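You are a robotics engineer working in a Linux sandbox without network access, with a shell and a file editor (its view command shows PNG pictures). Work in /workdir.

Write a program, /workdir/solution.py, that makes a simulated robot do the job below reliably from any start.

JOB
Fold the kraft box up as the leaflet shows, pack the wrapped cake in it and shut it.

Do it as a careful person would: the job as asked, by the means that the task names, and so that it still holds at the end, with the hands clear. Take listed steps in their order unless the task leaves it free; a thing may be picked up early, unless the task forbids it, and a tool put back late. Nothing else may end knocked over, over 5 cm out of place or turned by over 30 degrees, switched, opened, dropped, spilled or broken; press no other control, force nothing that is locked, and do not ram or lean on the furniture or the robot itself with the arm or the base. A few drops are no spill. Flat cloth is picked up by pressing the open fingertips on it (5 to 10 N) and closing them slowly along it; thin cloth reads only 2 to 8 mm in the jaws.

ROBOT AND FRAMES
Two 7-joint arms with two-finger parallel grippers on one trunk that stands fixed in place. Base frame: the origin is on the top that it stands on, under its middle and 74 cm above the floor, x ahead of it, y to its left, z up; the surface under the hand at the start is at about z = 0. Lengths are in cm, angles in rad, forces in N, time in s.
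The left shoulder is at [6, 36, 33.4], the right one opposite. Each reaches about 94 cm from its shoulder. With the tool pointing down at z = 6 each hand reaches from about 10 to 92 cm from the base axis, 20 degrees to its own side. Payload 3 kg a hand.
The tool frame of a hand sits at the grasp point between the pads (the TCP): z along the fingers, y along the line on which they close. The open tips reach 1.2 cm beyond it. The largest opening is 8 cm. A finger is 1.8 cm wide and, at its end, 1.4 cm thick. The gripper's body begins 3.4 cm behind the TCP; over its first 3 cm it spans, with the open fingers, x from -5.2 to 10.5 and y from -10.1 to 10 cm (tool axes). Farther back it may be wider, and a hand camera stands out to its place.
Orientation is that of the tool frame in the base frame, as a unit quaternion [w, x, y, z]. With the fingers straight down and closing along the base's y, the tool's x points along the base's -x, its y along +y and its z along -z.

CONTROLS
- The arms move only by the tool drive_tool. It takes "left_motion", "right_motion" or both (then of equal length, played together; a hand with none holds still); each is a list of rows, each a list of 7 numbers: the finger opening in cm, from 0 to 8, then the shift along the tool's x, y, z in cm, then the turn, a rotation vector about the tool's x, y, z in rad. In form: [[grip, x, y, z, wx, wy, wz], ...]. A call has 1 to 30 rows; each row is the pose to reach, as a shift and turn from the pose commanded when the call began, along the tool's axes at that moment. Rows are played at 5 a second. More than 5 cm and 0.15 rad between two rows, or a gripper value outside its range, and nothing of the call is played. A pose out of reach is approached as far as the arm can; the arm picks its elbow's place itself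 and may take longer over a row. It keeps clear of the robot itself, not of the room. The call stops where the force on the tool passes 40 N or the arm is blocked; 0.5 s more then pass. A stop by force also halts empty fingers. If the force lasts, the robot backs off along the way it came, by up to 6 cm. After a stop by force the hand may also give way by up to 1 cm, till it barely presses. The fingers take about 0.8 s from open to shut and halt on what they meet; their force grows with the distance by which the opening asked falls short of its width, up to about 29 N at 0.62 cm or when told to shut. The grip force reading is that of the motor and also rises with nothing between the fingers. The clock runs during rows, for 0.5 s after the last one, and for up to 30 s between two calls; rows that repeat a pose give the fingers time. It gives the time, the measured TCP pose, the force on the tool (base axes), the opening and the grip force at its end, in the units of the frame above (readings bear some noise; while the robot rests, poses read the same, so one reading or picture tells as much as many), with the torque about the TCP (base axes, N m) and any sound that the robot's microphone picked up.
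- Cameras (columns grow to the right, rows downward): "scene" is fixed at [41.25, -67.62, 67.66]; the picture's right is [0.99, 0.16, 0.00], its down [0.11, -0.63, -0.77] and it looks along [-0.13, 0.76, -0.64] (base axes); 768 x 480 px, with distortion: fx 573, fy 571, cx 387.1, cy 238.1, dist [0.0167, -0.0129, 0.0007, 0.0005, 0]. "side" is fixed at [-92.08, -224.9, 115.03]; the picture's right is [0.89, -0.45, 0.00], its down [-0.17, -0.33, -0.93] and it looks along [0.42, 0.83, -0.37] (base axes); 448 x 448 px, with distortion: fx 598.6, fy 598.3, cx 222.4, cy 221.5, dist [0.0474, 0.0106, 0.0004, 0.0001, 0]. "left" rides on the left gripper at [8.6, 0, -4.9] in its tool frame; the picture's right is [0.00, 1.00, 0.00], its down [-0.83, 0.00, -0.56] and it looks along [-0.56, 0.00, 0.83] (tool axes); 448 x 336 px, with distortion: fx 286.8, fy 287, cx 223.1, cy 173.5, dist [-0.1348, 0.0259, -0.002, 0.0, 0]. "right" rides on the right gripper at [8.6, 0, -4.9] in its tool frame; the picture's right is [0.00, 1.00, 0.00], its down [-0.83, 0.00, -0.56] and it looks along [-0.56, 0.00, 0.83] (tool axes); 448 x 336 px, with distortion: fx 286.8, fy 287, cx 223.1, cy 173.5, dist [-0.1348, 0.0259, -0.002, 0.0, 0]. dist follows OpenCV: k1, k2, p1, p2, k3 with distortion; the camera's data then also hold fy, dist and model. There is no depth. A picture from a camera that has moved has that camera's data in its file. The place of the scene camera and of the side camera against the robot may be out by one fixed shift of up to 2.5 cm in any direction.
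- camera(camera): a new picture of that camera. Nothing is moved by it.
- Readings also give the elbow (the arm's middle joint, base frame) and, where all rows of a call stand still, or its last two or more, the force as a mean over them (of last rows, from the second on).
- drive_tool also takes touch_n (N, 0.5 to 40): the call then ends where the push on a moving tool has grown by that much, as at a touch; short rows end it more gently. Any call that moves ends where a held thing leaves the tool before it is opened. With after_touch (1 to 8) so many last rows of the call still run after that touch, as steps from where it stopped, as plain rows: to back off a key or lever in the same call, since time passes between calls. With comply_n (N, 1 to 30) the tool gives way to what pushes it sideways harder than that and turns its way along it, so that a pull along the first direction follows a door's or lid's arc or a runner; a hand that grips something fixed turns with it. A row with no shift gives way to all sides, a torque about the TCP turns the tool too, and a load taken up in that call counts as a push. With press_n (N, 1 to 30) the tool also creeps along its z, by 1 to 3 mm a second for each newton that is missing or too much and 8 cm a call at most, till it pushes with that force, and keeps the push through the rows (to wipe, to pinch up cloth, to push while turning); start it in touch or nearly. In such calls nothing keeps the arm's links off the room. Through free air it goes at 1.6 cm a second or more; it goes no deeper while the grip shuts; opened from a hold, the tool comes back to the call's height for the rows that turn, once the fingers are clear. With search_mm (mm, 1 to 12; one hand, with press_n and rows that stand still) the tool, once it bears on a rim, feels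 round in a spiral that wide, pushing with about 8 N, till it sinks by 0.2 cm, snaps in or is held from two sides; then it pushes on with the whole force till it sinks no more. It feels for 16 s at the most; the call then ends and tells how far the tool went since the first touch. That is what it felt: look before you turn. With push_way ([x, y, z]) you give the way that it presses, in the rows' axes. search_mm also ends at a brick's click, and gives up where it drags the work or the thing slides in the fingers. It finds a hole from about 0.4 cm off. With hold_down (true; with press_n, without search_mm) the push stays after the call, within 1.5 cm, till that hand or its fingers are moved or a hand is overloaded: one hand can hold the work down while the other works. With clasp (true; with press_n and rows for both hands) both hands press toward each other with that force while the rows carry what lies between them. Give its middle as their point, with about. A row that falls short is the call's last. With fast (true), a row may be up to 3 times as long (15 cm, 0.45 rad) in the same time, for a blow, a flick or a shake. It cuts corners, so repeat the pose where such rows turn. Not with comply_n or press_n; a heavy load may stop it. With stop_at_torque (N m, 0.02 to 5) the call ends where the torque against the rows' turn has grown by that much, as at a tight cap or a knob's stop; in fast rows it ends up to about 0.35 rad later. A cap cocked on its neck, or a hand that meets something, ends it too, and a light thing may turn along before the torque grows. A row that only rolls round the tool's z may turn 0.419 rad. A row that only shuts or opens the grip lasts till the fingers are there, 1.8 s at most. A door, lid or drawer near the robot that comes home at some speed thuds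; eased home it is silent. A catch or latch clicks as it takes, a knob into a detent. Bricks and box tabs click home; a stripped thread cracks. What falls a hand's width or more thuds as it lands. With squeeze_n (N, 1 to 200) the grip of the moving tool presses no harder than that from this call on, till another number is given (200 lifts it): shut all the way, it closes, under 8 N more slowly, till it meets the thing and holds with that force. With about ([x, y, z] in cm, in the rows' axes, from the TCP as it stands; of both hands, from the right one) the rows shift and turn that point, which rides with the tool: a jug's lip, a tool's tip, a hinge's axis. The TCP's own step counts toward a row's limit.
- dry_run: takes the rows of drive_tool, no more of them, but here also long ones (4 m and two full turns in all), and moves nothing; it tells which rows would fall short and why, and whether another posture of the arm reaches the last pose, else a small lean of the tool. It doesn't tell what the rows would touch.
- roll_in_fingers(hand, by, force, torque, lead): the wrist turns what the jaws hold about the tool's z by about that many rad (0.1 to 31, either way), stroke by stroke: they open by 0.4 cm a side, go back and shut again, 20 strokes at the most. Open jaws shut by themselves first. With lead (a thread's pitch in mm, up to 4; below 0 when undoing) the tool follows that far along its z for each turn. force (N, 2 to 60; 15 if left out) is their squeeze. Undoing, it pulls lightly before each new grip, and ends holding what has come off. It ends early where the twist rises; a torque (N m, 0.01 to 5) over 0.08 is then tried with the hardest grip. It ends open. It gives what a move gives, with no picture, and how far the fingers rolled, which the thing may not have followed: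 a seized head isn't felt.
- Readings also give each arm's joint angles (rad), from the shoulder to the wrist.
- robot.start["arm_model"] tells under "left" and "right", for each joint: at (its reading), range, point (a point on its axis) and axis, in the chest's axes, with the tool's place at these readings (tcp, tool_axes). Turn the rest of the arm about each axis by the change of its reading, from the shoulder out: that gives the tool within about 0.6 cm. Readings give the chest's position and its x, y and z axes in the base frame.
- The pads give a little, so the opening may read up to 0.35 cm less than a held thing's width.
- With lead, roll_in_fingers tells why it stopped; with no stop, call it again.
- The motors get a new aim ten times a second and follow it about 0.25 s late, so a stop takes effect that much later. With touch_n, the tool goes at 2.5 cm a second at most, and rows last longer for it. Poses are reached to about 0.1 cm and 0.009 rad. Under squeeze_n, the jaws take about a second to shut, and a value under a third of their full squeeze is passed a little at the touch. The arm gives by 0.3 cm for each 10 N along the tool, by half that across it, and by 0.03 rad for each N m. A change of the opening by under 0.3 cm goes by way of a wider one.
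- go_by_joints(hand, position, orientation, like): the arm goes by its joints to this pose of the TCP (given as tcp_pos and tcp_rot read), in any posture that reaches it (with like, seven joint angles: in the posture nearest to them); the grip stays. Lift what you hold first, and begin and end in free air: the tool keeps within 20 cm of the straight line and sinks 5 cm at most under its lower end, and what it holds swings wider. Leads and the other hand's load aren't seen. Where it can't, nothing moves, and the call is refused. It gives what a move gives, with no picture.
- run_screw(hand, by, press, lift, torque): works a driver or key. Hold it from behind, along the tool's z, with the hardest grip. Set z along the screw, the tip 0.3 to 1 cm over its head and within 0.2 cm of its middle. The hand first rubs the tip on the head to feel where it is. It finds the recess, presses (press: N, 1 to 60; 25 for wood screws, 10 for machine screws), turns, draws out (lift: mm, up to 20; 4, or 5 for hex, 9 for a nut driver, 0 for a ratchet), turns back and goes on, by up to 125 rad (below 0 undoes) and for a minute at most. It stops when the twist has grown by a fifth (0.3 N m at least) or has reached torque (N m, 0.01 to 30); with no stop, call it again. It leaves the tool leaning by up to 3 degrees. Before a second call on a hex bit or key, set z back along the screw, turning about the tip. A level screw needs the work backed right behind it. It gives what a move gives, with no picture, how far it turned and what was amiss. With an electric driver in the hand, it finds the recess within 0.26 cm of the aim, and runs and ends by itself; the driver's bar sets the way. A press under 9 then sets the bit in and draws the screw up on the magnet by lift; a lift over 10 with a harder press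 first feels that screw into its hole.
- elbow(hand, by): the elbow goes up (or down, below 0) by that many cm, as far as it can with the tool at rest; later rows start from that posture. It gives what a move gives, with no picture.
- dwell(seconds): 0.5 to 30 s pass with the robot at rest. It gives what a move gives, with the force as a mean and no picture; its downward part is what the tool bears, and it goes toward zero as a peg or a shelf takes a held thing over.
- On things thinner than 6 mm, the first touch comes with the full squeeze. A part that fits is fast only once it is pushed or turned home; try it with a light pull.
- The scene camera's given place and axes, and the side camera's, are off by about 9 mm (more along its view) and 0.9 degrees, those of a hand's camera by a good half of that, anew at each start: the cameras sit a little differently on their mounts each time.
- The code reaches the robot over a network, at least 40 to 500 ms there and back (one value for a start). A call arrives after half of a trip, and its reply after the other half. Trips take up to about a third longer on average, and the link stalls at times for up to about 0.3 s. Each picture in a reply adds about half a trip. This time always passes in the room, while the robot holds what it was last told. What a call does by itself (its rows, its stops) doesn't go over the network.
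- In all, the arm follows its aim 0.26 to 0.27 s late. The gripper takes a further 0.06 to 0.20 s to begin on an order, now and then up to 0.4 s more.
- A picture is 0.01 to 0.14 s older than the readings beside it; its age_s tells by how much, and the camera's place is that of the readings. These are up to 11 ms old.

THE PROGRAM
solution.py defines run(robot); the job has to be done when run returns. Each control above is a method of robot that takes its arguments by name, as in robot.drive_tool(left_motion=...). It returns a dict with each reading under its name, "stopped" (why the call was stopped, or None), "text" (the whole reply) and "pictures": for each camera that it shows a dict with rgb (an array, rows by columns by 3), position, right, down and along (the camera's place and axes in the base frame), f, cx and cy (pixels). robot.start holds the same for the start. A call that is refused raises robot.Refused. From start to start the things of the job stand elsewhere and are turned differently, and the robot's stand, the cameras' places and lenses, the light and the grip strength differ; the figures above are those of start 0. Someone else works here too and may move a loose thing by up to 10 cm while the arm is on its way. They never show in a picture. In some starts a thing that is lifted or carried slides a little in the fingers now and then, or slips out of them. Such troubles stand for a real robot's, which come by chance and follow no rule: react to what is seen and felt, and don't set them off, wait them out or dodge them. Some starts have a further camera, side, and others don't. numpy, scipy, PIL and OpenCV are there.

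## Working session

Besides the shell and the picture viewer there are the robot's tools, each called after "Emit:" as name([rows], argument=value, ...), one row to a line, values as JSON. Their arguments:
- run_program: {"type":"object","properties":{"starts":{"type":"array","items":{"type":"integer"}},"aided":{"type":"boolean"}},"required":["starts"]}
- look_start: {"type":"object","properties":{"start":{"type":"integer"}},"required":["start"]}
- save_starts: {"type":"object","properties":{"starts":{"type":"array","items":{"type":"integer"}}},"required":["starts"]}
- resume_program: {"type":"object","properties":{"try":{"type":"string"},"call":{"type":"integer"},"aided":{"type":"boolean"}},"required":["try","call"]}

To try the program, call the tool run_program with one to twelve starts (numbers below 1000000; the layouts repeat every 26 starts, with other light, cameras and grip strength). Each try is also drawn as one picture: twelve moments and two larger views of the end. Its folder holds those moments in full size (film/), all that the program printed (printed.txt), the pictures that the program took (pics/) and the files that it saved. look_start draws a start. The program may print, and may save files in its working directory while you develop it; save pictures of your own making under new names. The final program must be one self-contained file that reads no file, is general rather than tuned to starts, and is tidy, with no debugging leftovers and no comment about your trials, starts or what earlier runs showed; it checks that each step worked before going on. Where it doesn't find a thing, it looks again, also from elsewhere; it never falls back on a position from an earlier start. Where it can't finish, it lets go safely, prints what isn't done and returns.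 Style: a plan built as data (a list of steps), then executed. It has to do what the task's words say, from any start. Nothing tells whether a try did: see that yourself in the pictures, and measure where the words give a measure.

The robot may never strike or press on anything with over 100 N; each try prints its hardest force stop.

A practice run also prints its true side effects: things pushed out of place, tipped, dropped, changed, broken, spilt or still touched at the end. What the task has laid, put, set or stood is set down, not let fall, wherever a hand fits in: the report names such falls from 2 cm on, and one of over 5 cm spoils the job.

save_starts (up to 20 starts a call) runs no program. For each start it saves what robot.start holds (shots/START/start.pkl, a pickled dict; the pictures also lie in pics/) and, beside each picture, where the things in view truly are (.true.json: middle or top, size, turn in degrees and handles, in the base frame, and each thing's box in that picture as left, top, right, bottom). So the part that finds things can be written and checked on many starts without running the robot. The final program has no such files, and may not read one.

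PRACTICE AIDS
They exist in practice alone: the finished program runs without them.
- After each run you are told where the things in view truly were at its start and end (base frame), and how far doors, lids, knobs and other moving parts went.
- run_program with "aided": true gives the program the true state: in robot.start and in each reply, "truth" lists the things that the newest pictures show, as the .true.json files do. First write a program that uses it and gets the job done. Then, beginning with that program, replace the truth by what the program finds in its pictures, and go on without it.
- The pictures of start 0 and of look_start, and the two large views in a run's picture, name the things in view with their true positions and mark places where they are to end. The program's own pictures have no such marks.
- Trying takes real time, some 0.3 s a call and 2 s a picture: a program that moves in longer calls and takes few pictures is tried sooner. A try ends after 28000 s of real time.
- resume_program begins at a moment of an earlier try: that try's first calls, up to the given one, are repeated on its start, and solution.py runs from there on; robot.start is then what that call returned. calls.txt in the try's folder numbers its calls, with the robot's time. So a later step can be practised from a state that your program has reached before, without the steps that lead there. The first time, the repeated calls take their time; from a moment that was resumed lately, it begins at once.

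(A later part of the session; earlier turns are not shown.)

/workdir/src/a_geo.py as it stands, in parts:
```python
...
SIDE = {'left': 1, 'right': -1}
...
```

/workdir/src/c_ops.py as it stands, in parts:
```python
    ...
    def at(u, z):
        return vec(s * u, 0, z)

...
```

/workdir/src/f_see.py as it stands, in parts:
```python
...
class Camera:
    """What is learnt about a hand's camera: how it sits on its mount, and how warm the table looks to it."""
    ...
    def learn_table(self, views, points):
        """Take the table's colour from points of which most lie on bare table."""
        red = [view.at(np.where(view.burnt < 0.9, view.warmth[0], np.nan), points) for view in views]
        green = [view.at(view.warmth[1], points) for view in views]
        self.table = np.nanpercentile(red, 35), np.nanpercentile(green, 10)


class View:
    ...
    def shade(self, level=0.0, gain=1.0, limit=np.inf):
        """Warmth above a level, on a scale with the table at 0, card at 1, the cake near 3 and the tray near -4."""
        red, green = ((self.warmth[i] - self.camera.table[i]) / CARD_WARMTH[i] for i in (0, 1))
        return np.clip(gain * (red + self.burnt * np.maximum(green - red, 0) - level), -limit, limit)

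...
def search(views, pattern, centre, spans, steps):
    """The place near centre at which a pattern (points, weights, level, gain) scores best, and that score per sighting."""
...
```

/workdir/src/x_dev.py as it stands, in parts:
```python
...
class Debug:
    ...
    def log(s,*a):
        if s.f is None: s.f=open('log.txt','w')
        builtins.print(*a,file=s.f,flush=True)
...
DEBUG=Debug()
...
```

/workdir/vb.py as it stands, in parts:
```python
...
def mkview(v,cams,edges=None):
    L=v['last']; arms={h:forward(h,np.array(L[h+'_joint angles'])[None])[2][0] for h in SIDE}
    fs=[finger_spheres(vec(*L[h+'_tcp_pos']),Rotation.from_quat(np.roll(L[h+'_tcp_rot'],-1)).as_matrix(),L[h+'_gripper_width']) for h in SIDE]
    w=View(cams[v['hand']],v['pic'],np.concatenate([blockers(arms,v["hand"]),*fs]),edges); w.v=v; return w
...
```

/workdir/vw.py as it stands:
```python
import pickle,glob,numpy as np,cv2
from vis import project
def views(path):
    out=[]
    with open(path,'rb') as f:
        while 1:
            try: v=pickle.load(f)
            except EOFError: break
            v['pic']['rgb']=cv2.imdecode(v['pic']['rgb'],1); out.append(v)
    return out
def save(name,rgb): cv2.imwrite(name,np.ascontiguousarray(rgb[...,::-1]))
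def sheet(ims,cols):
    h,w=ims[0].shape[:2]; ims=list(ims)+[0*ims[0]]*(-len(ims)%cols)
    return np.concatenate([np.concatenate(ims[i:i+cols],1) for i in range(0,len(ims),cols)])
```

```bash
cd /workdir && cat q51.py q49.py q52.py q43.py; cat src/x_dev.py
```

```text
from q43 import *
DEBUG.log=lambda *a:None
best={}
for d in sorted(glob.glob('runs/0[67]*_start*')):
    if int(d[5:8])<67 or d[5:8]=='071': continue
    try: L=open(d+'/log.txt').read()
    except: continue
    m=re.search(r'^CK (\d+) lower_cake',L,re.M)
    if m: best[int(d.split('start')[1])%26]=(d[5:].replace('_start',':'),int(m[1]))
for s in map(int,sys.argv[1:]):
    if s not in best: print(s,'no run'); continue
    C,(d,cams,clicks,aim,room,step,mid)=load(*best[s]); R=Room(); room.pop('parked'); R.__dict__.update(room); t=time.time()
    cake=R.things['cake'][0]; state=d['state']; free=R.without_cake()
    B=lambda hands,card,sl=False,c=cake: best_grip(free,card,c,hands,sl)
    takers=[h for h in SIDE if B([h],NO_CARD)[0]>1] or [B(SIDE,NO_CARD,True)[1]]
    r=Routes(R,d['place'],state,d['held'])
    job,w,legs,spare=choose(r,variants(lower_cake,state,BOTH),1,takers); place=legs[-1][1][-1] if legs else d['place']
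    card=cKDTree(placed(place,card_points(state))); out='%d %s takers %s -> %s %s %.1f'%(s,(cake*D).round(),takers,w,(place*D).round(),spare)
    if B([w],card)[0]<1:
        for h in SIDE:
            sp,first,grip=B([h],card,True)
            if sp<SCANT: continue
            out+='\n     %s %s %.1f:'%(first,grip,sp)
            for second in SIDE:
                try: p=resting_place(free,card,cake,first,grip,second); out+=' %s %s %.1f'%(second[0],(p*D).round(),B([second],card,False,p)[0])
                except Failed: out+=' %s NONE'%second[0]
    print(out,'%.0fs'%(time.time()-t),flush=True)
from q43 import *
src=open('diag.py').read(); exec(src[src.index('def why'):src.index('def draw')])
job,mid,C=mkjob('072:114',100)
print(job.place*D,job.state,job.room.things,job.room.edges)
r=Routes(job.room,job.place,job.state,None); jobs=variants(lift_flap,job.state,*PLAN[0][2:])
ok=np.isfinite(r.cost[0]); print(ok.sum(),len(ok),r.least,len(jobs),r.grasps)
P=r.places[ok]; print('yaws',np.unique((np.degrees(P[:,2])).round()), P.min(0),P.max(0))
G=r.places; out=[]
card=job.room.card_room(G,card_points(*jobs[0]['states']))
for j,w in product(jobs,SIDE):
    sp=job.room.fold_room(G,card,j,w,job.state,-1.5)
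    i=sp.argmax(); k=np.where(ok,sp,-9).argmax(); out.append((sp[k] if ok[k] else -9,G[k],sp[i],G[i],j,w))
for key in (0,2):
  out.sort(key=lambda x:-x[key])
  for o in out[:4]: print('%.1f'%o[key],(o[key+1]*D).round(),o[5],o[4]['choice'],why(job.room,o[key+1],o[4],o[5],job.state))
from vb import *
best={}
for d in sorted(glob.glob('runs/0[67]*_start*')):
    if int(d[5:8])<66 or d[5:8]=='071' or not glob.glob(d+'/views.pkl'): continue
    best[int(d.split('start')[1])%26]=d
for s in sorted(best):
    T={}
    for v in views(best[s]+'/views.pkl'):
        for k,x in v['T'].items(): T.setdefault(k,x)
    print(s,*['%s %s %s'%(k,np.round(x['centre'][:2]).astype(int),np.round(x.get('size',[0])).astype(int)) for k,x in T.items() if not k.startswith(('kraft','wrapped','cake tray','box leaf'))],sep=' | ')
from vb import *
import pickle
def load(run,n):
    C=pickle.load(open(glob.glob('runs/%s*/ck.pkl'%run.replace(':','_start'))[0],'rb')); return C,pickle.loads(C[n])
def mkjob(run,n,last=None):
    C,(d,cams,clicks,aim,room,step,mid)=load(run,n)
    job=Job.__new__(Job); job.__dict__.update(d); job.room=Room(); room.pop('parked'); job.room.__dict__.update(room)
    rig=Rig.__new__(Rig); rig.aim=aim; job.rig=rig
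    V=[v for v in views(glob.glob('runs/%s*/views.pkl'%run.replace(':','_start'))[0]) if v['n']<=n]; rig.last=dict(V[-1]['last'])
    for h in SIDE:
        if norm(rig.reading(h,'tcp_pos')-aim[h][0])>0.5: rig.last[h+'_joint angles']=posture(h,*aim[h][:2])[0]
    return job,mid,C
if __name__=='__main__':
    C,_=load('070:89',589); print([ (k,pickle.loads(C[k])[-1]) for k in C if k>566])
    job,mid,C=mkjob('070:89',589); print(job.place*D,job.state,job.room.things)
    j=shut_lid(job.state,-1); way=job.world(j['moves'][0][1]['work'][0]); hand='left'
    goal,spare,S=posture(hand,*way[:2]); gaps=partial(job.gaps,hand,job.card())
    print(way[0],way[1][:,2],goal,spare,gaps(goal[None]),job.rig.reading(hand,'joint angles'),gaps(job.rig.reading(hand,'joint angles')[None]))
    ds=doorstep(hand,goal,gaps); print(ds,forward(hand,ds[None])[0],gaps(ds[None]))
    for e in (goal,ds):
        ends=np.array([job.rig.reading(hand,'joint angles'),e]); print(gaps(np.linspace(*ends,12)).round(1))
        try: print(clear_way(hand,ends,gaps,job.random))
        except Blocked: print('blocked')


import builtins, pickle
SHORT={'front wall':'F','back wall':'B','left front ear':'lfe','right front ear':'rfe','left back ear':'lbe','right back ear':'rbe','left outer wall':'lo','left wall top':'lt','left inner wall':'li','right outer wall':'ro','right wall top':'rt','right inner wall':'ri','lid':'L','left lid wing':'lw','right lid wing':'rw','tuck flap':'T'}
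class Stop(Exception): pass
class Debug:
    def __init__(s): s.cheat=False; s.fails=0; s.patience=7; s.f=None; s.T={}; s.fresh={}; s.n=0; s.pics=True; s.M=[]; s.CK={}; s.step=0; s.Q=[]; s.V=[]; s.tag=''
    def log(s,*a):
        if s.f is None: s.f=open('log.txt','w')
        builtins.print(*a,file=s.f,flush=True)
    def reply(s,r,count=1):
        s.n+=count
        if 'left_tcp_pos' in r: s.Q=s.Q[-1:]+[{h:list(r[h+'_joint angles']) for h in SIDE}]
        tr=r.get('truth') or []
        s.fresh={x['name']:x for x in (tr['things'] if isinstance(tr,dict) else tr)}; s.T.update(s.fresh)
        for l in r.get('text','').split('\n'):
            if l and 'as much as was asked' not in l and not l.startswith(('left_','right_','chest','time_s','right joints','left joints','truth','picture','stops so','hardest press','taken')): s.log('   !!',l[:200])
    def motion(s,rig,m,o):
        if rig.last['stopped'] and 'touch' not in rig.last['stopped'] or 'out of reach' in rig.last['text']: s.log('   ??',s.gaps(s.Q[-1]))
        s.M.append((s.n,s.Q,m,o)); pickle.dump(s.M,open('motions.pkl','wb'))
    def mark(s,job,mid=None):
        d={k:v for k,v in job.__dict__.items() if k not in('rig','room','cameras')}
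        s.CK[s.n]=pickle.dumps((d,{h:c.__dict__ for h,c in job.cameras.items()},job.rig.clicks,job.rig.aim,job.room.__dict__,s.step,mid)); pickle.dump(s.CK,open('ck.pkl','wb'))
    def gaps(s,q):
        A={h:forward(h,np.array(q[h])[None])[2][0] for h in SIDE}
        d=norm(A['left'][:,None]-A['right'],axis=-1)-RADII[:,None]-RADII; i,j=np.unravel_index(d.argmin(),d.shape); out='arms %.1f %d/%d'%(d.min(),i,j)
        for h in SIDE:
            g=(body_gap(A[h],SIDE[h])-RADII)[:-2]; out+=' | %s body %.1f #%d at %s q %s'%(h[0],g.min(),g.argmin(),A[h][g.argmin()].round(),np.round(q[h],2))
        return out
    def truth_angles(s): return {NAME[SHORT[n[10:]]]:x['now'] for n,x in s.fresh.items() if n[10:] in SHORT}
    def err(s,p):
        if 'kraft box' not in s.fresh: return None
        t=true_place(s.T); return np.r_[(yawed(t[2]).T@(p-t))[:2],np.degrees(wrap(p[2]-t[2]))].round(2)
    def fits(s,job,fits,best):
        s.log('    fits',s.tag,*['%s%.2f/%.2f'%('*'*(f is best),f['score'],f['agreement']) for f in fits],'sd %.2f'%best['spread'],'err',s.err(best['place']),
              ' '.join('%s%+.0f'%(KEY[n],best['angles'][n]-a) for n,a in s.truth_angles().items() if abs(best['angles'][n]-a)>6))
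    def judge(s,job,tag,found):
        if tag=='calib': s.log('    calib %.2f'%found['agreement'],s.err(job.place))
        if s.cheat and 'kraft box' in s.fresh:
            job.place=true_place(s.T)
            for n,a in s.truth_angles().items():
                if n in job.state and (n in('front','back','lid','tuck') and not job.held or n[0] in('front ear','back ear') and job.state[n]<65): job.state[n]=round(a)
    def room(s,job):
        r=job.room; s.log('room',r.low.round(),r.high.round(),np.round(r.edges),{k:(p*[1,1,57.3]).round(1).tolist() for k,(p,_) in r.things.items()})
    def cake(s,p,q):
        t=s.fresh.get('wrapped cake'); s.log('    cake %.2f'%q,t and np.r_[p[:2]-t['centre'][:2],(np.degrees(p[2])-t['yaw']+90)%180-90].round(2))
    until=None
    def check(s,build):
        if build.__name__==s.until: s.log('REACHED'); raise Stop()
    def failed(s,job,t):
        s.log('FAILED',t); s.fails+=1
        if s.fails>s.patience: raise Stop()
    def view(s,job,hand,picture,tag=None):
        s.V.append(dict(n=s.n,step=s.step,tag=tag or s.tag,hand=hand,pic={k:(cv2.imencode('.png',v)[1] if k=='rgb' else v) for k,v in picture.items()},last={k:v for k,v in job.rig.last.items() if k.startswith(('left_','right_'))},fresh=dict(s.fresh),T=dict(s.T),place=job.place,state=dict(job.state),held=job.held,angles=job.angles(),cams={h:dict(c.__dict__) for h,c in job.cameras.items()}))
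        with open('views.pkl','ab') as f: pickle.dump(s.V.pop(),f)
    def angles(s): return ' '.join('%s=%.0f'%(SHORT[n[10:]],x['now']) for n,x in sorted(s.fresh.items()) if n[10:] in SHORT and abs(x['now'])>0.7)
    def state(s,job,tag,h=None):
        h=h or (job.held[0] if job.held else 'left'); Z=yawed(job.place[2]).T; g=job.rig; e=s.err(job.place)
        b=s.fresh.get('kraft box')
        s.log('%3d %-6s'%(s.n,tag),h[0],(Z@(g.measured(h)[0]-job.place*[1,1,0])).round(1),'F',(Z@g.reading(h,'contact_force')).round(0),'g=%.2f'%g.measured(h)[2],'|',s.angles(),('box %s t%s'%(e.round(1),b.get('tilt')) if b else ''),'t=%.0f'%g.last['time_s'],'q3',*['%.2f'%g.reading(k,'joint angles')[2] for k in SIDE],'gap %.1f'%arm_gap(*[posture(k,*g.measured(k)[:2])[2] for k in SIDE]),'real %.1f'%arm_gap(*[g.spheres(k) for k in SIDE]),'dev',*['%.1f'%norm(g.spheres(k)-posture(k,*g.measured(k)[:2])[2],axis=1).max() for k in SIDE])
    def look(s,job,h=None):
        if s.pics:
            for c in ([h] if h else ['scene']): job.rig.call('camera',camera=c)
            if not h: s.log('  ALL',' '.join('%s=%.0f'%(SHORT[n[10:]],x['now']) for n,x in sorted(s.T.items()) if n[10:] in SHORT and abs(x['now'])>0.7))
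DEBUG=Debug()
def true_place(T):
    t=T['kraft box']; c=vec(*t['centre'][:2],0); yaw=rad(t['yaw']); best=0
    for n,at in (('lid',None),('tuck flap',None),('back wall',(0,HALF_V)),('front wall',(0,-HALF_V))):
        x=T.get('kraft box '+n)
        if x and at is None and abs(x['pivot'][2]-0.1)<0.06 and n in [k[10:] for k in DEBUG.fresh]:
            d=vec(*x['pivot'])-c
            if norm(d)>best: best=norm(d); y2=np.arctan2(d[1],d[0])-np.pi/2
    if best and abs(wrap(y2-yaw))<0.02: yaw=y2
    return c+yaw*UP
NAME={'F':'front','B':'back','L':'lid','T':'tuck',**{a+b:(n,s) for a,s in (('l',-1),('r',1)) for b,n in (('fe','front ear'),('be','back ear'),('w','wing'),('o','outer'),('t','top'),('i','inner'))}}
KEY={v:k for k,v in NAME.items()}
```

```bash
cd /workdir && cat > q53.py <<'E'
from vb import *
best={}
for d in sorted(glob.glob('runs/0[67]*_start*')):
    if int(d[5:8])<66 or d[5:8]=='071' or not glob.glob(d+'/views.pkl'): continue
    best[d]=d
for s in sorted(best,key=lambda d:int(d.split('start')[1])%26):
    T={}
    for v in views(best[s]+'/views.pkl')[:30]:
        for k,x in v['T'].items(): T.setdefault(k,x)
    print(int(s.split('start')[1])%26,s[5:],*['%s %s %s'%(k[:10],np.round(x['centre']).astype(int),np.round(x.get('size',[0])).astype(int)) for k,x in T.items() if not k.startswith(('kraft','wrapped','box leaf'))],sep=' | ')
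E
timeout 550 python3 q53.py | cut -c1-260
```

```text
0 | 069_start52 | yellow t-s [ 30 -59   1] [0] | red t-shir [  9 -59   1] [0] | cake tray [ 21 -25   1] [13 19  1]
0 | 070_start78 | yellow t-s [ 30 -59   1] [0] | red t-shir [  9 -59   1] [0] | cake tray [ 21 -25   1] [13 19  1]
0 | 072_start104 | yellow t-s [ 30 -59   1] [0] | red t-shir [  9 -59   1] [0] | cake tray [ 21 -25   1] [13 19  1]
0 | 072_start78 | yellow t-s [ 30 -59   1] [0] | red t-shir [  9 -59   1] [0] | cake tray [ 21 -25   1] [13 19  1]
1 | 066_start53 | red t-shir [  9 -89   1] [0] | cake tray [ 15 -58   1] [13 19  1] | yellow t-s [ 30 -89   1] [0]
1 | 069_start79 | red t-shir [  9 -89   1] [0] | cake tray [ 15 -58   1] [13 19  1] | yellow t-s [ 30 -89   1] [0]
2 | 066_start54 | red t-shir [16 54  1] [0] | cake tray [12 18  1] [13 19  1]
2 | 067_start54 | red t-shir [16 54  1] [0] | cake tray [12 18  1] [13 19  1]
2 | 070_start80 | red t-shir [16 54  1] [0] | yellow t-s [-5 54  1] [0] | cake tray [12 18  1] [13 19  1]
2 | 072_start106 | red t-shir [16 54  1] [0] | yellow t-s [-5 54  1] [0] | cake tray [12 18  1] [13 19  1]
2 | 072_start80 | red t-shir [16 54  1] [0] | yellow t-s [-5 54  1] [0] | cake tray [12 18  1] [13 19  1]
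3 | 067_start29 | cake tray [ 24 -24   1] [13 19  1] | yellow t-s [ 30 -59   1] [0] | red t-shir [  9 -59   1] [0]
3 | 069_start55 | yellow t-s [ 30 -59   1] [0] | red t-shir [  9 -59   1] [0] | cake tray [ 24 -24   1] [13 19  1]
4 | 069_start56 | red t-shir [16 54  1] [0] | cake tray [ 6 18  1] [13 19  1]
4 | 072_start108 | red t-shir [16 54  1] [0] | yellow t-s [-5 54  1] [0] | cake tray [ 6 18  1] [13 19  1]
5 | 066_start57 | red t-shir [16 84  1] [0] | yellow t-s [-5 84  1] [0] | cake tray [16 59  1] [13 19  1]
5 | 067_start57 | red t-shir [16 84  1] [0] | yellow t-s [-5 84  1] [0] | cake tray [16 59  1] [13 19  1]
6 | 069_start58 | cake tray [12 62  1] [13 19  1] | red t-shir [16 94  1] [0] | yellow t-s [-5 94  1] [0]
7 | 067_start33 | cake tray [19 18  1] [13 19  1] | red t-shir [16 54  1] [0]
7 | 070_start85 | red t-shir [16 54  1] [0] | yellow t-s [-5 54  1] [0] | cake tray [19 18  1] [13 19  1]
7 | 072_start111 | red t-shir [16 54  1] [0] | cake tray [19 18  1] [13 19  1] | yellow t-s [-5 54  1] [0]
7 | 072_start85 | red t-shir [16 54  1] [0] | yellow t-s [-5 54  1] [0] | cake tray [19 18  1] [13 19  1]
8 | 067_start34 | cake tray [ 9 69  1] [13 19  1] | yellow t-s [ 0 99  1] [0] | red t-shir [21 99  1] [0]
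9 | 066_start61 | cake tray [ 22 -27   1] [13 19  1] | yellow t-s [ 30 -59   1] [0] | red t-shir [  9 -59   1] [0]
9 | 067_start61 | cake tray [ 22 -27   1] [13 19  1] | yellow t-s [ 30 -59   1] [0] | red t-shir [  9 -59   1] [0]
10 | 070_start88 | red t-shir [11 54  1] [0] | yellow t-s [-10  54   1] [0] | cake tray [ 0 20  1] [13 19  1]
10 | 072_start114 | red t-shir [11 54  1] [0] | yellow t-s [-10  54   1] [0] | cake tray [ 0 20  1] [13 19  1]
11 | 067_start37 | cake tray [14 19  1] [13 19  1] | red t-shir [16 54  1] [0]
11 | 069_start63 | cake tray [14 19  1] [13 19  1] | red t-shir [16 54  1] [0]
11 | 070_start89 | red t-shir [16 54  1] [0] | cake tray [14 19  1] [13 19  1]
11 | 072_start115 | cake tray [14 19  1] [13 19  1] | red t-shir [16 54  1] [0] | yellow t-s [-5 54  1] [0]
12 | 066_start64 | yellow t-s [ 0 89  1] [0] | red t-shir [21 89  1] [0] | cake tray [18 59  1] [13 19  1] | bamboo mou [  1 -10 -28] [4 4 7]
12 | 067_start64 | yellow t-s [ 0 89  1] [0] | red t-shir [21 89  1] [0] | cake tray [18 59  1] [13 19  1] | bamboo mou [  1 -10 -28] [4 4 7]
12 | 070_start90 | yellow t-s [ 0 89  1] [0] | red t-shir [21 89  1] [0] | cake tray [18 59  1] [13 19  1]
13 | 067_start39 | red t-shir [  9 -89   1] [0] | cake tray [ 20 -59   1] [13 19  1] | yellow t-s [ 30 -89   1] [0]
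14 | 069_start66 | cake tray [ 16 -18   1] [13 19  1] | yellow t-s [ 25 -54   1] [0] | red t-shir [  4 -54   1] [0]
14 | 070_start92 | yellow t-s [ 25 -54   1] [0] | cake tray [ 16 -18   1] [13 19  1]
15 | 067_start41 | cake tray [19 66  1] [13 19  1] | yellow t-s [ 0 99  1] [0] | red t-shir [21 99  1] [0]
15 | 069_start67 | cake tray [19 66  1] [13 19  1] | red t-shir [21 99  1] [0] | yellow t-s [ 0 99  1] [0]
16 | 069_start68 | cake tray [ 21 -29   1] [13 19  1] | red t-shir [  9 -59   1] [0] | yellow t-s [ 30 -59   1] [0]
16 | 070_start94 | cake tray [ 21 -29   1] [13 19  1] | yellow t-s [ 30 -59   1] [0] | red t-shir [  9 -59   1] [0]
16 | 072_start120 | cake tray [ 21 -29   1] [13 19  1] | yellow t-s [ 30 -59   1] [0] | red t-shir [  9 -59   1] [0]
16 | 072_start94 | cake tray [ 21 -29   1] [13 19  1] | yellow t-s [ 30 -59   1] [0] | red t-shir [  9 -59   1] [0]
17 | 069_start69 | cake tray [20 21  1] [13 19  1] | red t-shir [16 54  1] [0]
17 | 070_start95 | red t-shir [16 54  1] [0] | yellow t-s [-5 54  1] [0] | cake tray [20 21  1] [13 19  1]
18 | 067_start44 | yellow t-s [ 30 -59   1] [0] | cake tray [ 26 -29   1] [13 19  1] | red t-shir [  9 -59   1] [0]
19 | 069_start71 | red t-shir [21 59  1] [0] | cake tray [20 23  1] [13 19  1]
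20 | 066_start72 | yellow t-s [ 0 89  1] [0] | cake tray [12 62  1] [13 19  1] | red t-shir [21 89  1] [0]
20 | 067_start72 | yellow t-s [ 0 89  1] [0] | cake tray [12 62  1] [13 19  1] | red t-shir [21 89  1] [0]
21 | 069_start73 | cake tray [ 16 -23   1] [13 19  1] | yellow t-s [ 30 -59   1] [0] | red t-shir [  9 -59   1] [0]
22 | 070_start100 | red t-shir [16 94  1] [0] | yellow t-s [-5 94  1] [0] | cake tray [16 58  1] [13 19  1]
22 | 072_start126 | red t-shir [16 94  1] [0] | yellow t-s [-5 94  1] [0] | cake tray [16 58  1] [13 19  1]
23 | 070_start101 | red t-shir [16 54  1] [0] | cake tray [ 6 19  1] [13 19  1]
25 | 070_start103 | cake tray [13 65  1] [13 19  1] | red t-shir [16 94  1] [0] | yellow t-s [-5 94  1] [0]
```

```bash
cd /workdir && cat src/f_see.py
```

```text
# ---------------------------------------------------------------- where to look from

LENS_AT, LENS = vec(8.6, 0, -4.9), np.c_[vec(0, 1, 0), vec(-0.829, 0, -0.559), vec(-0.559, 0, 0.829)]
BODY = np.array(
    [(x, 0, z, 5.6) for x in (0, -7) for z in (3, 8)] + [(-0.4 * (z - 8), 0, z, 3.2) for z in range(12, 90, 4)]
    + [(x, 36 * s, z, 9.8) for s in BOTH for x in (-1, 6) for z in (3, 9)]
    + [(6, 36 * s, z, 8.5) for s in BOTH for z in (17, 25, 33)])


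def hidden(eye, points, spheres):
    """Which points lie behind any of the spheres (x, y, z, radius) as seen from the eye."""
    rays, centres = points - eye, spheres[:, :3] - eye
    nearest = unit(rays) @ centres.T
    along = np.clip(nearest, 0, norm(rays, axis=-1, keepdims=True))
    return (dot(centres, centres).T - 2 * along * nearest + along ** 2 < spheres[:, 3] ** 2).any(-1)


def blockers(arms, hand):
    """The spheres of the robot that may come into the view of a hand's camera."""
    spheres = [np.c_[S, RADII][len(HAND) + 2 if name == hand else 0:] for name, S in arms.items()]
    return np.concatenate([BODY, *spheres])


def finger_spheres(p, R, opening):
    joints = np.array([(0, s * (opening / 2 + y), z) for s in BOTH for y, z in ((0.7, 0.4), (0.9, -0.7), (1.4, -1.9), (1.9, -3.2))])
    return np.c_[p + joints @ R.T, np.full(len(joints), 1.35)]


def viewpoints(target, distances):
    """Tool poses that aim a hand's camera at a target from above."""
    for yaw, tilt, distance in product(range(0, 360, 20), (-20, 0, 17, 32), distances):
        R = yawed(rad(yaw)) @ tool(-UP, EU) @ turn(rad(tilt) * EV)
        yield target - R @ (LENS_AT + distance * LENS @ vec(0, -0.1, 1)), R


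def in_sight(p, R, points, spheres):
    """Which points a hand's camera sees from a tool pose."""
    eye = p + R @ LENS_AT
    x, y, z = ((points - eye) @ R @ LENS).T
    return (abs(x) < 0.8 * z) & (y > -0.6 * z) & (y < 0.35 * z) & ~hidden(eye, points, spheres)


# ---------------------------------------------------------------- finding things in pictures

CANVAS = 500, 380
MIDDLE = (vec(*CANVAS) - 1) / 2
CARD_WARMTH = 0.19, 0.235


class Camera:
    """What is learnt about a hand's camera: how it sits on its mount, and how warm the table looks to it."""

    def __init__(self):
        self.mount, self.table = np.zeros(6), (0, 0)

    def learn_table(self, views, points):
        """Take the table's colour from points of which most lie on bare table."""
        red = [view.at(np.where(view.burnt < 0.9, view.warmth[0], np.nan), points) for view in views]
        green = [view.at(view.warmth[1], points) for view in views]
        self.table = np.nanpercentile(red, 35), np.nanpercentile(green, 10)


class View:
    """A picture without distortion, as warmth, which shadows hardly change; the robot is blanked out.

    Warmth is red against green; where red is overexposed, green against blue stands in."""

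    def __init__(self, camera, picture, spheres, edges=None):
        """edges: the table's along x; beyond them there may be things that look like card."""
        self.camera, self.f, self.eye = camera, picture['f'], vec(*picture['position'])
        self.axes = np.array([picture[name] for name in ('right', 'down', 'along')], float).T
        lens = np.array([[self.f, 0, picture['cx']], [0, picture['fy'], picture['cy']], [0, 0, 1]])
        ideal = np.array([[self.f, 0, MIDDLE[0]], [0, self.f, MIDDLE[1]], [0, 0, 1]])
        maps = cv2.initUndistortRectifyMap(lens, vec(*picture['dist']), None, ideal, CANVAS, cv2.CV_32FC1)
        rgb = cv2.GaussianBlur(np.asarray(picture['rgb'], np.float32), (0, 0), 0.7)
        rgb = cv2.remap(rgb, *maps, cv2.INTER_LINEAR, borderValue=(np.nan,) * 3)
        pixels = np.stack(np.meshgrid(*(np.arange(1.5, n, 4) for n in CANVAS)), -1)
        rays = np.dstack([(pixels - MIDDLE) / self.f, np.ones(pixels.shape[:2])]) @ self.axes.T
        ground = self.eye + rays * self.eye[2] / np.maximum(-rays[..., 2:], 0.1)
        covered = hidden(self.eye, ground.reshape(-1, 3), spheres).reshape(pixels.shape[:2])
        rgb[covered.repeat(4, 0).repeat(4, 1)] = np.nan
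        self.on_table = (np.digitize(ground[..., 0], edges) == 1).repeat(4, 0).repeat(4, 1) if edges else True
        self.warmth = -np.diff(np.log(rgb.transpose(2, 0, 1) + 6), axis=0)
        self.burnt = np.clip((rgb[..., 0] - 240) / 10, 0, 1)

    def shade(self, level=0.0, gain=1.0, limit=np.inf):
        """Warmth above a level, on a scale with the table at 0, card at 1, the cake near 3 and the tray near -4."""
        red, green = ((self.warmth[i] - self.camera.table[i]) / CARD_WARMTH[i] for i in (0, 1))
        return np.clip(gain * (red + self.burnt * np.maximum(green - red, 0) - level), -limit, limit)

    def pixels(self, points):
        mount = self.camera.mount
        X = (points - self.eye - self.axes @ mount[:3]) @ (self.axes @ turn(mount[3:]))
        return self.f * X[..., :2] / np.maximum(X[..., 2:], 0.5) + MIDDLE

    def at(self, image, points):
        return sample(image, self.pixels(points), 0)


def sample(image, pixels, order=1):
    return ndimage.map_coordinates(image, [pixels[..., 1], pixels[..., 0]], order=order, cval=np.nan)


def filled(outlines):
    mask = np.zeros(CANVAS[::-1], np.float32)
    for outline in outlines:
        cv2.fillPoly(mask, [np.int32(np.clip(outline, -2e4, 2e4) * 8)], 1, shift=3)
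    return mask


def search(views, pattern, centre, spans, steps):
    """The place near centre at which a pattern (points, weights, level, gain) scores best, and that score per sighting."""
    points, weights, level, gain = pattern
    images, steps = [view.shade(level, gain, 1) for view in views], vec(*steps)
    ticks = [np.arange(-(span // step), span // step + 1) * step for span, step in zip(spans, steps)]
    places = centre + np.stack(np.meshgrid(*ticks), -1).reshape(-1, 3)
    for level in range(1, 6):
        P = placed(places, points)
        scores = sum(np.nan_to_num(view.at(values, P)) @ weights for view, values in zip(views, images))
        best = places[np.argsort(-scores)[:240 // level ** 2]]
        places = (best[:, None] + np.array(list(product((-1, 0, 1), repeat=3))) * steps / 2 ** level).reshape(-1, 3)
    centre = best[0]
    seen = sum(np.isfinite(view.at(values, placed(centre, points))) @ abs(weights) for view, values in zip(views, images))
    return centre, scores.max() / (seen + 0.2 * abs(weights).sum())


def edge_weights(polygons):
    """A matrix that turns the corners of polygons into points along their edges, and where each polygon's points end."""
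    blocks = []
    for corners in polygons:
        own = np.eye(len(corners))
        counts = np.ceil(norm(np.roll(corners, -1, 0) - corners, axis=1) / 0.7).astype(int)
        blocks.append(np.concatenate([np.linspace(a, b, n, endpoint=False) for a, b, n in zip(own, np.roll(own, -1, 0), counts)]))
    return block_diag(*blocks), np.cumsum([len(block) for block in blocks])[:-1]


def outline_errors(view, image, pixels, ends, reach):
    """The points on a shape's outline, their outward normals, and how far out the picture's edge lies (nan: none found)."""
    outlines = np.split(pixels, ends)
    normals = unit(np.concatenate([np.roll(o, -1, 0) - o for o in outlines])) @ [[0, 1], [-1, 0]]
    mask = filled(outlines)
    side = sample(mask, pixels - 2.5 * normals, 0) - sample(mask, pixels + 2.5 * normals, 0)
    chosen = np.flatnonzero((abs(side) > 0.5) & np.isfinite(sample(image, pixels)))
    normals = normals[chosen] * side[chosen, None]
    profile = sample(image, pixels[chosen, None] + np.arange(-reach - 3.5, reach + 4)[:, None] * normals[:, None])
    drops = profile[:, :-1] - profile[:, 1:]
    windows = np.nan_to_num(np.lib.stride_tricks.sliding_window_view(drops, 7, 1), nan=-9)
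    offsets = np.arange(-reach, reach + 1)
    heights = windows @ vec(0.4, 0.8, 1, 1, 1, 0.8, 0.4)
    best = (np.minimum(heights, 0.9) * (1 - 0.5 * abs(offsets) / reach) + 0.1 * windows[..., 3]).argmax(1)
    rows = np.arange(len(chosen))
    mass = np.maximum(windows[rows, best], 0) ** 2
    errors = offsets[best] + mass @ np.arange(-3, 4) / (mass.sum(1) + 1e-9)
    return chosen, normals, np.where(heights[rows, best] > 0.3, errors, np.nan)


def fit(views, shape, guess, doubt, level=0, sign=1, reaches=(24, 16, 10, 7, 5, 4, 4)):
    """Fit the outline of the polygons shape(x) to the edges of something warm (or cold, by sign).

    Gives x, how uncertain it is, and the share of the outline in view that lies on such an edge."""
    weights, ends = edge_weights(shape(guess))
    images = [view.shade(level, sign, 1.3) for view in views]

    def project(x):
        points = weights @ np.concatenate(shape(x))
        return [view.pixels(points) for view in views]

    x = guess
    for reach in reaches:
        nudged = [project(x + 0.01 * step) for step in np.diag(doubt)]
        slopes, errors = [], []
        for k, pixels in enumerate(project(x)):
            chosen, normals, found = outline_errors(views[k], images[k], pixels, ends, reach)
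            slopes.append(np.array([((moved[k] - pixels)[chosen] * normals).sum(1) for moved in nudged]).T / 0.01)
            errors.append(found)
        slopes, errors = np.concatenate(slopes), np.concatenate(errors)
        J, e, step = slopes[np.isfinite(errors)], errors[np.isfinite(errors)], np.zeros(len(x))
        for _ in range(5):
            trust = 0.1 / (1 + ((e - J @ step) / (0.3 * reach)) ** 2) ** 2 / max(1, reach / 7) ** 2
            spread = np.linalg.inv(J.T @ (trust[:, None] * J) + np.eye(len(x)))
            step = spread @ (J.T @ (trust * e) + (guess - x) / doubt)
        x = x + doubt * step
    shape(x)
    return x, doubt * np.sqrt(np.diag(spread)), (abs(e - J @ step) < 2.5).sum() / (len(errors) + 5)


def block(size, place):
    """The faces of a block at place (x, y, yaw, height of its underside)."""
    low, high = (np.c_[rect(-size[0] / 2, size[0] / 2, -size[1] / 2, size[1] / 2), np.full(4, place[3] + z)] for z in (0, size[2]))
    return [placed(place[:3], face) for face in (high, *(np.array([low[i - 1], low[i], high[i], high[i - 1]]) for i in range(4)))]


def pattern(inside, outside, level, gain):
    """Points that should lie above a level of warmth, and points that should not."""
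    return np.array([*inside, *outside]), np.r_[np.ones(len(inside)), np.full(len(outside), -len(inside) / max(len(outside), 1))], level, gain


def ring(u, v, z):
    return np.pad(around(rect(-u, u, -v, v), 3), ((0, 0), (0, 1)), constant_values=z)


def on_leaflet(us, heights):
    return [(u, 13.9 * h - LEAFLET[1] / 2, h * LEAFLET[2]) for u in us for h in heights]


def card_pattern(angles):
    points = np.concatenate([c.mean(0) + k * (around(c, 2) - c.mean(0)) for c in folded(angles).values() for k in (0.85, 0.4)])
    return pattern(points[np.unique(np.round(points / 3.5), axis=0, return_index=True)[1]], [], 0.62, 5)


TRAY_PATTERN = pattern(ring(5.6, 8.6, 0.9), ring(8, 11, 0), -1.5, -1)
CAKE_PATTERN = pattern([(u, v, 4.8) for u in (-1.8, 0, 1.8) for v in (-5.3, -3.3, 3.3, 5.3)],
                       [*ring(4.5, 8, 4), *((u, v, 4.8) for u in (-1.8, 0, 1.8) for v in (-1, 1))], 1.5, 1)
LEAFLET_PATTERN = pattern(
    on_leaflet((-15, -12, -1.5, 1.5, 12, 15), (0.13, 0.23, 0.42, 0.5, 0.73, 0.77)),
    on_leaflet((-20, -6.8, 6.8, 20), (0.18, 0.46, 0.8)) + on_leaflet((-13.5, 0, 13.5), (0.02, 0.32, 0.62, 0.94)), 0.45, 2)


def fit_box(views, place, angles, doubt=(1.5, 1.5, 0.07)):
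    """Fit the box's place and creases; the score grows with the card that the outline covers and the edges that agree."""
    names = list(PANELS)[1:]
    loose = [10 if name in angles and name[0] not in ('outer', 'top', 'inner') else 2 for name in names]

    def shape(x):
        return [placed(x[:3], corners) for corners in folded(dict(zip(names, x[3:]))).values()]

    x, spread, agreement = fit(views, shape, np.r_[place, [angles.get(name, 0) for name in names]], np.r_[doubt, loose])
    covered = sum(np.nansum(np.minimum(view.shade(0.62, 5, 1), view.on_table)
                            * filled([view.pixels(around(c, 1)) for c in shape(x)])) for view in views)
    return dict(score=covered / 1e4 + agreement, agreement=agreement, place=x[:3], spread=spread[:3] @ [1, 1, 12],
                angles=dict(zip(names, x[3:])))


def calibrate(views, cameras, place):
    """Fit the flat blank's place together with the cameras' seats on their mounts."""
    def shape(x):
        for camera, mount in zip(cameras, x[3:].reshape(-1, 6)):
            camera.mount = mount
        return [placed(x[:3], corners) for corners in folded({}).values()]

    seats = np.tile(np.repeat([0.4, 0.007], 3), len(cameras))
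    x, _, agreement = fit(views, shape, np.r_[place, 0 * seats], np.r_[2, 2, 0.1, seats])
    return x[:3], agreement


def find_tray(views, centre, spans, least):
    """The tray's place, or None if it is not in view."""
    place, sure = search(views, TRAY_PATTERN, centre, (*spans, np.pi / 2), (2.5, 2.5, rad(18)))
    x, spread, agreement = fit(views, partial(block, TRAY), np.r_[place, 0], vec(1.5, 1.5, 0.15, 0.1), 0, -1)
    DEBUG.log('    tray %.2f/%.2f' % (sure, agreement), (place * [1, 1, 57.3]).round(1))
    if sure > least and agreement > 0.3 and spread[:3] @ [1, 1, 12] < 1.2:
        return x[:3]


def fit_cake(views, place, floor):
    """How well the brown top of the cake, on both sides of its label, fits near a place; and where."""
    def shape(x):
        return [placed(x[:3], np.c_[rect(-2.68, 2.68, s * 1.92, s * 6.15), np.full(4, x[3])]) for s in BOTH]

    x, _, agreement = fit(views, shape, np.r_[place, floor + CAKE[2]], vec(1.5, 1.5, 0.15, 0.1), 1.5)
    return agreement, x[:3]


def map_room(views, card):
    """The room as the pictures show it, or None where a thing is missing; card: points of the blank."""
    leaflet, sure = search(views, LEAFLET_PATTERN, vec(10, 0, 0), (60, 48, np.pi), (3, 3, rad(10)))
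    tray = find_tray(views, vec(15, 0, 0), (33, 84), 0.45)
    DEBUG.log('   map_room leaflet %.2f' % sure)
    if sure < 0.25 or tray is None:
        return None
    xs, ys, behind = np.arange(-60, 81.0), np.arange(-110, 111.0), np.sign(leaflet[0])
    ground = np.dstack([*np.meshgrid(xs, ys, indexing='ij'), np.zeros((len(xs), len(ys)))])
    shades = np.array([view.at(view.shade(), ground) for view in views])
    plain = np.where(abs(shades - 0.2) < 0.55, shades, np.nan)
    rise = np.convolve(median(plain[:, :, 45:-45].swapaxes(0, 1)), behind * vec(-1, -1, -1, 0, 1, 1, 1), 'same')
    front = xs[np.argmax(np.where((behind * xs < -2) & (behind * xs > -45), rise, -9))]
    back = behind * (behind * placed(leaflet, ring(*LEAFLET[:2] / 2, 0))[:, 0]).max()
    strip = (xs > min(front, back) + 2) & (xs < max(front, back))
    wall = median(shades[:, strip].transpose(2, 0, 1)) < -0.25
    left, right = (min(abs(ys[wall & (s * ys > 60)]), default=110) - 2 for s in BOTH)
    things = {'leaflet': (leaflet, LEAFLET), 'tray': (tray, TRAY), 'cake': (tray, CAKE + TRAY_FLOOR * UP)}
    odd = strip[:, None] & (abs(ys) < np.where(ys > 0, left, right)) & (np.fmin.reduce(shades) > 0.6) & (cKDTree(card).query(ground)[0] > 5)
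    odd &= (block_gap(ground, tray, TRAY) > 2) & (block_gap(ground, leaflet, LEAFLET) > 4)
    odd = ndimage.binary_dilation(ndimage.binary_opening(odd, iterations=2), np.ones((5, 5)))
    for k, (rows, columns) in enumerate(ndimage.find_objects(ndimage.label(odd)[0])):
        x, y = xs[rows], ys[columns]
        things[k] = vec(x.mean(), y.mean(), 0), vec(len(x) - 2, len(y) - 2, 2.5)
    low, high = sorted([back, -85 * behind])
    return Room((low, -right), (high, left), sorted([front, back]), things)


def median(rows):
    """The median of what is known in each row; 0 where nothing is."""
    return np.array([np.median(known) if len(known := row[np.isfinite(row)]) else 0 for row in rows])
```

```bash
cd /workdir && cat vb.py v4.py; cat > q54.py <<'E'
from vb import *
for d in ['runs/067_start57','runs/072_start126']:
    T={}
    for v in views(d+'/views.pkl'):
        for k,x in v['T'].items(): T.setdefault(k,x)
    print(d,*['%s %s %s'%(k[:10],np.round(x['centre']).astype(int),np.round(x.get('size',[0])).astype(int)) for k,x in T.items() if not k.startswith(('kraft','wrapped','box leaf'))],sep=' | ')
E
python3 q54.py; grep -h "^room" runs/07[02]*/log.txt | cut -c1-150 | head -30
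```

```text
import sys,time,glob,warnings
from vw import *
warnings.simplefilter('ignore')
exec(''.join(open(f).read() for f in sorted(glob.glob('src/[a-x]_*.py'))).replace('def run(robot)','def _run(robot)'))
np.set_printoptions(suppress=True,precision=2,linewidth=170)
def mkview(v,cams,edges=None):
    L=v['last']; arms={h:forward(h,np.array(L[h+'_joint angles'])[None])[2][0] for h in SIDE}
    fs=[finger_spheres(vec(*L[h+'_tcp_pos']),Rotation.from_quat(np.roll(L[h+'_tcp_rot'],-1)).as_matrix(),L[h+'_gripper_width']) for h in SIDE]
    w=View(cams[v['hand']],v['pic'],np.concatenate([blockers(arms,v["hand"]),*fs]),edges); w.v=v; return w
def undist(w):
    p=w.v['pic']; lens=np.array([[w.f,0,p['cx']],[0,p['fy'],p['cy']],[0,0,1]]); ideal=np.array([[w.f,0,MIDDLE[0]],[0,w.f,MIDDLE[1]],[0,0,1]])
    im=cv2.remap(p['rgb'],*cv2.initUndistortRectifyMap(lens,vec(*p['dist']),None,ideal,CANVAS,cv2.CV_32FC1),cv2.INTER_LINEAR)
    m=np.isnan(w.burnt); im[m]=im[m]*[.6,.6,1]; return im
def draw(w,polys,col=(0,0,255),im=None,k=1):
    im=cv2.resize(undist(w),None,fx=k,fy=k,interpolation=cv2.INTER_CUBIC) if im is None else im
    for c in polys: cv2.polylines(im,[np.int32(np.clip((w.pixels(around(c,1))+.5)*k-.5,-1e4,1e4)*8)],True,col,1,cv2.LINE_AA,3)
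    return im
def tplace(v):
    DEBUG.fresh=v['fresh']; return true_place(v['T'])
def pl(t): return vec(t['centre'][0],t['centre'][1],rad(t['yaw']))
D=vec(1,1,180/np.pi)
from vb import *
import pickle
L=pickle.load(open('lay.pkl','rb'))
DEBUG.log=lambda *a:print(*a,end='')
for d in sorted(glob.glob('runs/%s*/views.pkl'%sys.argv[1])):
    cams={h:Camera() for h in SIDE}; W=[mkview(v,cams) for v in views(d)]; S=[w for w in W if w.v['tag']=='survey']; C=[w for w in W if w.v['tag']=='calib']; K=[w for w in W if w.v['tag']=='cake']
    strip=np.array([(x,y,0) for x in range(0,25,2) for y in range(-64,65,2)])
    for h in SIDE: cams[h].table=np.nanpercentile([w.at(w.warmth,strip) for w in S if w.camera is cams[h]],35)
    t=time.time(); place,sc=search(S,card_pattern({}),vec(12,0,0),(24,36,np.pi),(3,3,rad(12)))
    place,q=calibrate(C,list(cams.values()),place); T=W[-1].v['T']
    e=lambda p,T,m=360:np.r_[(p-T)[:2],(np.degrees(p[2]-T[2])+m/2)%m-m/2]
    print(d.split('/')[1],'blank',e(place,tplace(W[-1].v)),'%.2f'%q,end=''); r=map_room(S,placed(place,card_points({}))); print(' t=%.1f'%(time.time()-t))
    if r is None: continue
    print('    ',r.low,r.high,vec(*r.edges),'leaflet',r.things['leaflet'][0]*D,e(r.things['leaflet'][0],pl(T['box leaflet'])) if 'box leaflet' in T else '','tray',e(r.things['tray'][0],pl(T['wrapped cake']),180),[(p[:2],s[:2]) for k,(p,s) in r.things.items() if isinstance(k,int)].__repr__().replace('array',''))
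    if K:
        g,s=search(K,CAKE_PATTERN,r.things['tray'][0],(12,12,np.pi/2),(1.5,1.5,rad(15))); c,q=fit_block(K,CAKE,[np.r_[g,.4]],0,1)
        print('     cake',e(g,pl(T['wrapped cake']),180),'%.2f'%s,e(c,pl(T['wrapped cake']),180),'%.2f'%q)
runs/067_start57 | red t-shir [16 84  1] [0] | yellow t-s [-5 84  1] [0] | cake tray [16 59  1] [13 19  1] | boiler [-10  41 -27] [33 15 10]
runs/072_start126 | red t-shir [16 94  1] [0] | yellow t-s [-5 94  1] [0] | cake tray [16 58  1] [13 19  1] | boiler [-10  51 -27] [33 15 10] | flower die [ -6  73 -30] [5 5 0] | star die [ -6  80 -30] [5 5 0] | ribbon die [ -6  88 -30] [5 5 0] | die board [-12  80 -31] [22 20  2]
room [-46. -66.] [ 85. 108.] [-46.  31.] {'leaflet': [-35.0, 26.8, 94.4], 'tray': [15.8, 58.2, 29.9], 'cake': [15.8, 58.2, 29.9], 0: [11.5, 95.5, 0.0]
room [ -42. -105.] [ 85. 108.] [-42.  31.] {'leaflet': [-30.3, -13.7, 85.6], 'tray': [5.7, 18.6, 64.8], 'cake': [5.7, 18.6, 64.8], 0: [5.5, 55.5, 0.0]
room [-43. -66.] [ 85. 108.] [-43.  31.] {'leaflet': [-32.4, 12.2, 87.5], 'tray': [12.6, 64.8, -18.7], 'cake': [12.6, 64.8, -18.7], 0: [11.0, 95.5, 0.
room [ -85. -108.] [ 71. 100.] [-5. 71.] {'leaflet': [60.6, 10.9, -88.8], 'tray': [21.3, -25.2, 11.7], 'cake': [21.3, -25.2, 11.7], 0: [18.5, -60.5, 0
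room [ -43. -106.] [ 85. 105.] [-43.  31.] {'leaflet': [-33.5, -16.3, 90.6], 'tray': [11.4, 18.1, -84.6], 'cake': [11.4, 18.1, -84.6], 0: [5.5, 55.5, 
room [ -42. -105.] [ 85. 102.] [-42.  31.] {'leaflet': [-30.9, -21.4, 95.0], 'tray': [19.1, 17.6, 7.4], 'cake': [19.1, 17.6, 7.4], 0: [5.0, 55.5, 0.0]
room [ -52. -103.] [ 85. 106.] [-52.  26.] {'leaflet': [-41.6, -6.6, 88.1], 'tray': [0.2, 20.0, 64.5], 'cake': [0.2, 20.0, 64.5], 0: [0.0, 55.5, 0.0]}
room [ -47. -105.] [ 85. 108.] [-47.  31.] {'leaflet': [-37.4, -6.4, 89.4], 'tray': [13.8, 19.1, 56.6], 'cake': [13.8, 19.1, 56.6], 0: [5.0, 55.5, 0.0
room [-40. -71.] [ 85. 108.] [-40.  36.] {'leaflet': [-29.0, 20.8, 85.6], 'tray': [18.2, 59.2, 16.1], 'cake': [18.2, 59.2, 16.1], 0: [10.5, 93.5, 0.0]
room [ -85. -108.] [ 65. 106.] [-10.  65.] {'leaflet': [54.4, 15.8, -87.5], 'tray': [15.6, -18.2, -55.2], 'cake': [15.6, -18.2, -55.2], 0: [14.0, -56.
room [-85. -79.] [ 70. 102.] [-5. 70.] {'leaflet': [56.9, 21.8, -80.6], 'tray': [20.6, -29.3, 15.2], 'cake': [20.6, -29.3, 15.2], 0: [19.0, -60.5, 0.0
room [ -46. -104.] [85. 74.] [-46.  31.] {'leaflet': [-32.4, -24.0, 101.3], 'tray': [19.9, 21.2, -7.6], 'cake': [19.9, 21.2, -7.6], 0: [5.0, 55.5, 0.0
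room [-85. -79.] [71. 99.] [-5. 71.] {'leaflet': [60.6, 11.1, -88.1], 'tray': [21.3, -25.2, 11.7], 'cake': [21.3, -25.2, 11.7], 0: [19.0, -60.5, 0.0]}
room [ -44. -105.] [ 85. 102.] [-44.  31.] {'leaflet': [-33.9, -16.5, 90.0], 'tray': [11.3, 18.1, 95.3], 'cake': [11.3, 18.1, 95.3], 0: [5.0, 56.0, 0.
room [ -44. -106.] [ 85. 108.] [-44.  31.] {'leaflet': [-32.6, -22.9, 95.6], 'tray': [6.2, 18.5, 79.1], 'cake': [6.2, 18.5, 79.1], 0: [5.5, 55.5, 0.0]
room [ -42. -105.] [ 85. 102.] [-42.  31.] {'leaflet': [-31.6, -21.6, 91.3], 'tray': [19.2, 17.5, 7.1], 'cake': [19.2, 17.5, 7.1], 0: [5.5, 55.5, 0.0]
room [ -52. -107.] [ 85. 108.] [-52.  26.] {'leaflet': [-41.4, -7.1, 86.9], 'tray': [0.0, 20.0, 64.6], 'cake': [0.0, 20.0, 64.6], 0: [0.0, 56.0, 0.0]}
room [ -47. -105.] [85. 73.] [-47.  31.] {'leaflet': [-36.9, -6.2, 90.6], 'tray': [14.0, 19.2, 56.5], 'cake': [14.0, 19.2, 56.5], 0: [5.5, 55.5, 0.0]}
room [-85. -79.] [ 70. 101.] [-5. 70.] {'leaflet': [57.1, 21.4, -81.9], 'tray': [20.6, -29.4, 14.1], 'cake': [20.6, -29.4, 14.1], 0: [18.5, -60.5, 0.0
room [-45. -66.] [ 85. 108.] [-45.  31.] {'leaflet': [-35.0, 26.6, 91.9], 'tray': [15.5, 58.3, 30.2], 'cake': [15.5, 58.3, 30.2], 0: [11.5, 95.5, 0.0]
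room [ -85. -108.] [ 71. 100.] [-5. 71.] {'leaflet': [60.6, 10.5, -87.5], 'tray': [21.3, -25.2, 11.8], 'cake': [21.3, -25.2, 11.8], 0: [18.5, -60.5, 0
room [ -43. -106.] [ 85. 102.] [-43.  31.] {'leaflet': [-33.5, -16.5, 90.6], 'tray': [11.4, 18.1, 95.4], 'cake': [11.4, 18.1, 95.4], 0: [5.5, 55.5, 0.
room [ -43. -105.] [ 85. 101.] [-43.  31.] {'leaflet': [-31.1, -21.4, 96.3], 'tray': [19.1, 17.6, 7.4], 'cake': [19.1, 17.6, 7.4], 0: [5.0, 55.5, 0.0]
room [ -85. -108.] [ 70. 101.] [-5. 70.] {'leaflet': [56.9, 21.9, -81.3], 'tray': [20.6, -29.3, 14.5], 'cake': [20.6, -29.3, 14.5], 0: [19.0, -60.5, 0
```

```bash
cd /workdir && cat > q55.py <<'E'
from vb import *
DEBUG.log=lambda *a:None
import pickle
out={}
for d in sorted(glob.glob('runs/0[67]*_start*')):
    if int(d[5:8])<67 or d[5:8]=='071' or not glob.glob(d+'/views.pkl'): continue
    V=[]
    for v in views(d+'/views.pkl'):
        if v['tag'] not in ('survey','calib'): break
        V.append(v)
    if not V: continue
    cams={h:Camera() for h in SIDE}
    S=[mkview(v,cams) for v in V if v['tag']=='survey'][-8:]
    strip=np.array([(x,y,0) for x in range(0,25,2) for y in range(-64,65,2)])
    for h in SIDE:
        cams[h].learn_table([w for w in S if w.camera is cams[h]],strip); cams[h].mount=V[-1]['cams'][h]['mount']
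    T=V[-1]['T']; sh=[x['centre'][1] for k,x in T.items() if 't-shirt' in k]
    xs, ys = np.arange(-60, 81.0), np.arange(-110, 111.0)
    ground = np.dstack([*np.meshgrid(xs, ys, indexing='ij'), np.zeros((len(xs), len(ys)))])
    shades=np.array([w.at(w.shade(),ground) for w in S]).astype(np.float16)
    m=re.search(r'^room \[(.*?)\] \[(.*?)\] \[(.*?)\]',open(d+'/log.txt').read(),re.M) if 're' in dir() else None
    out[d]=(shades,sh[0] if sh else None,m and [np.array(g.split(),float) for g in m.groups()])
pickle.dump(out,open('/tmp/shades.pkl','wb')); print(len(out))
E
sed -i '1a import re' q55.py; time timeout 570 python3 q55.py
```

```text
48
real	0m20.804s
user	0m29.592s
sys	0m2.214s
```

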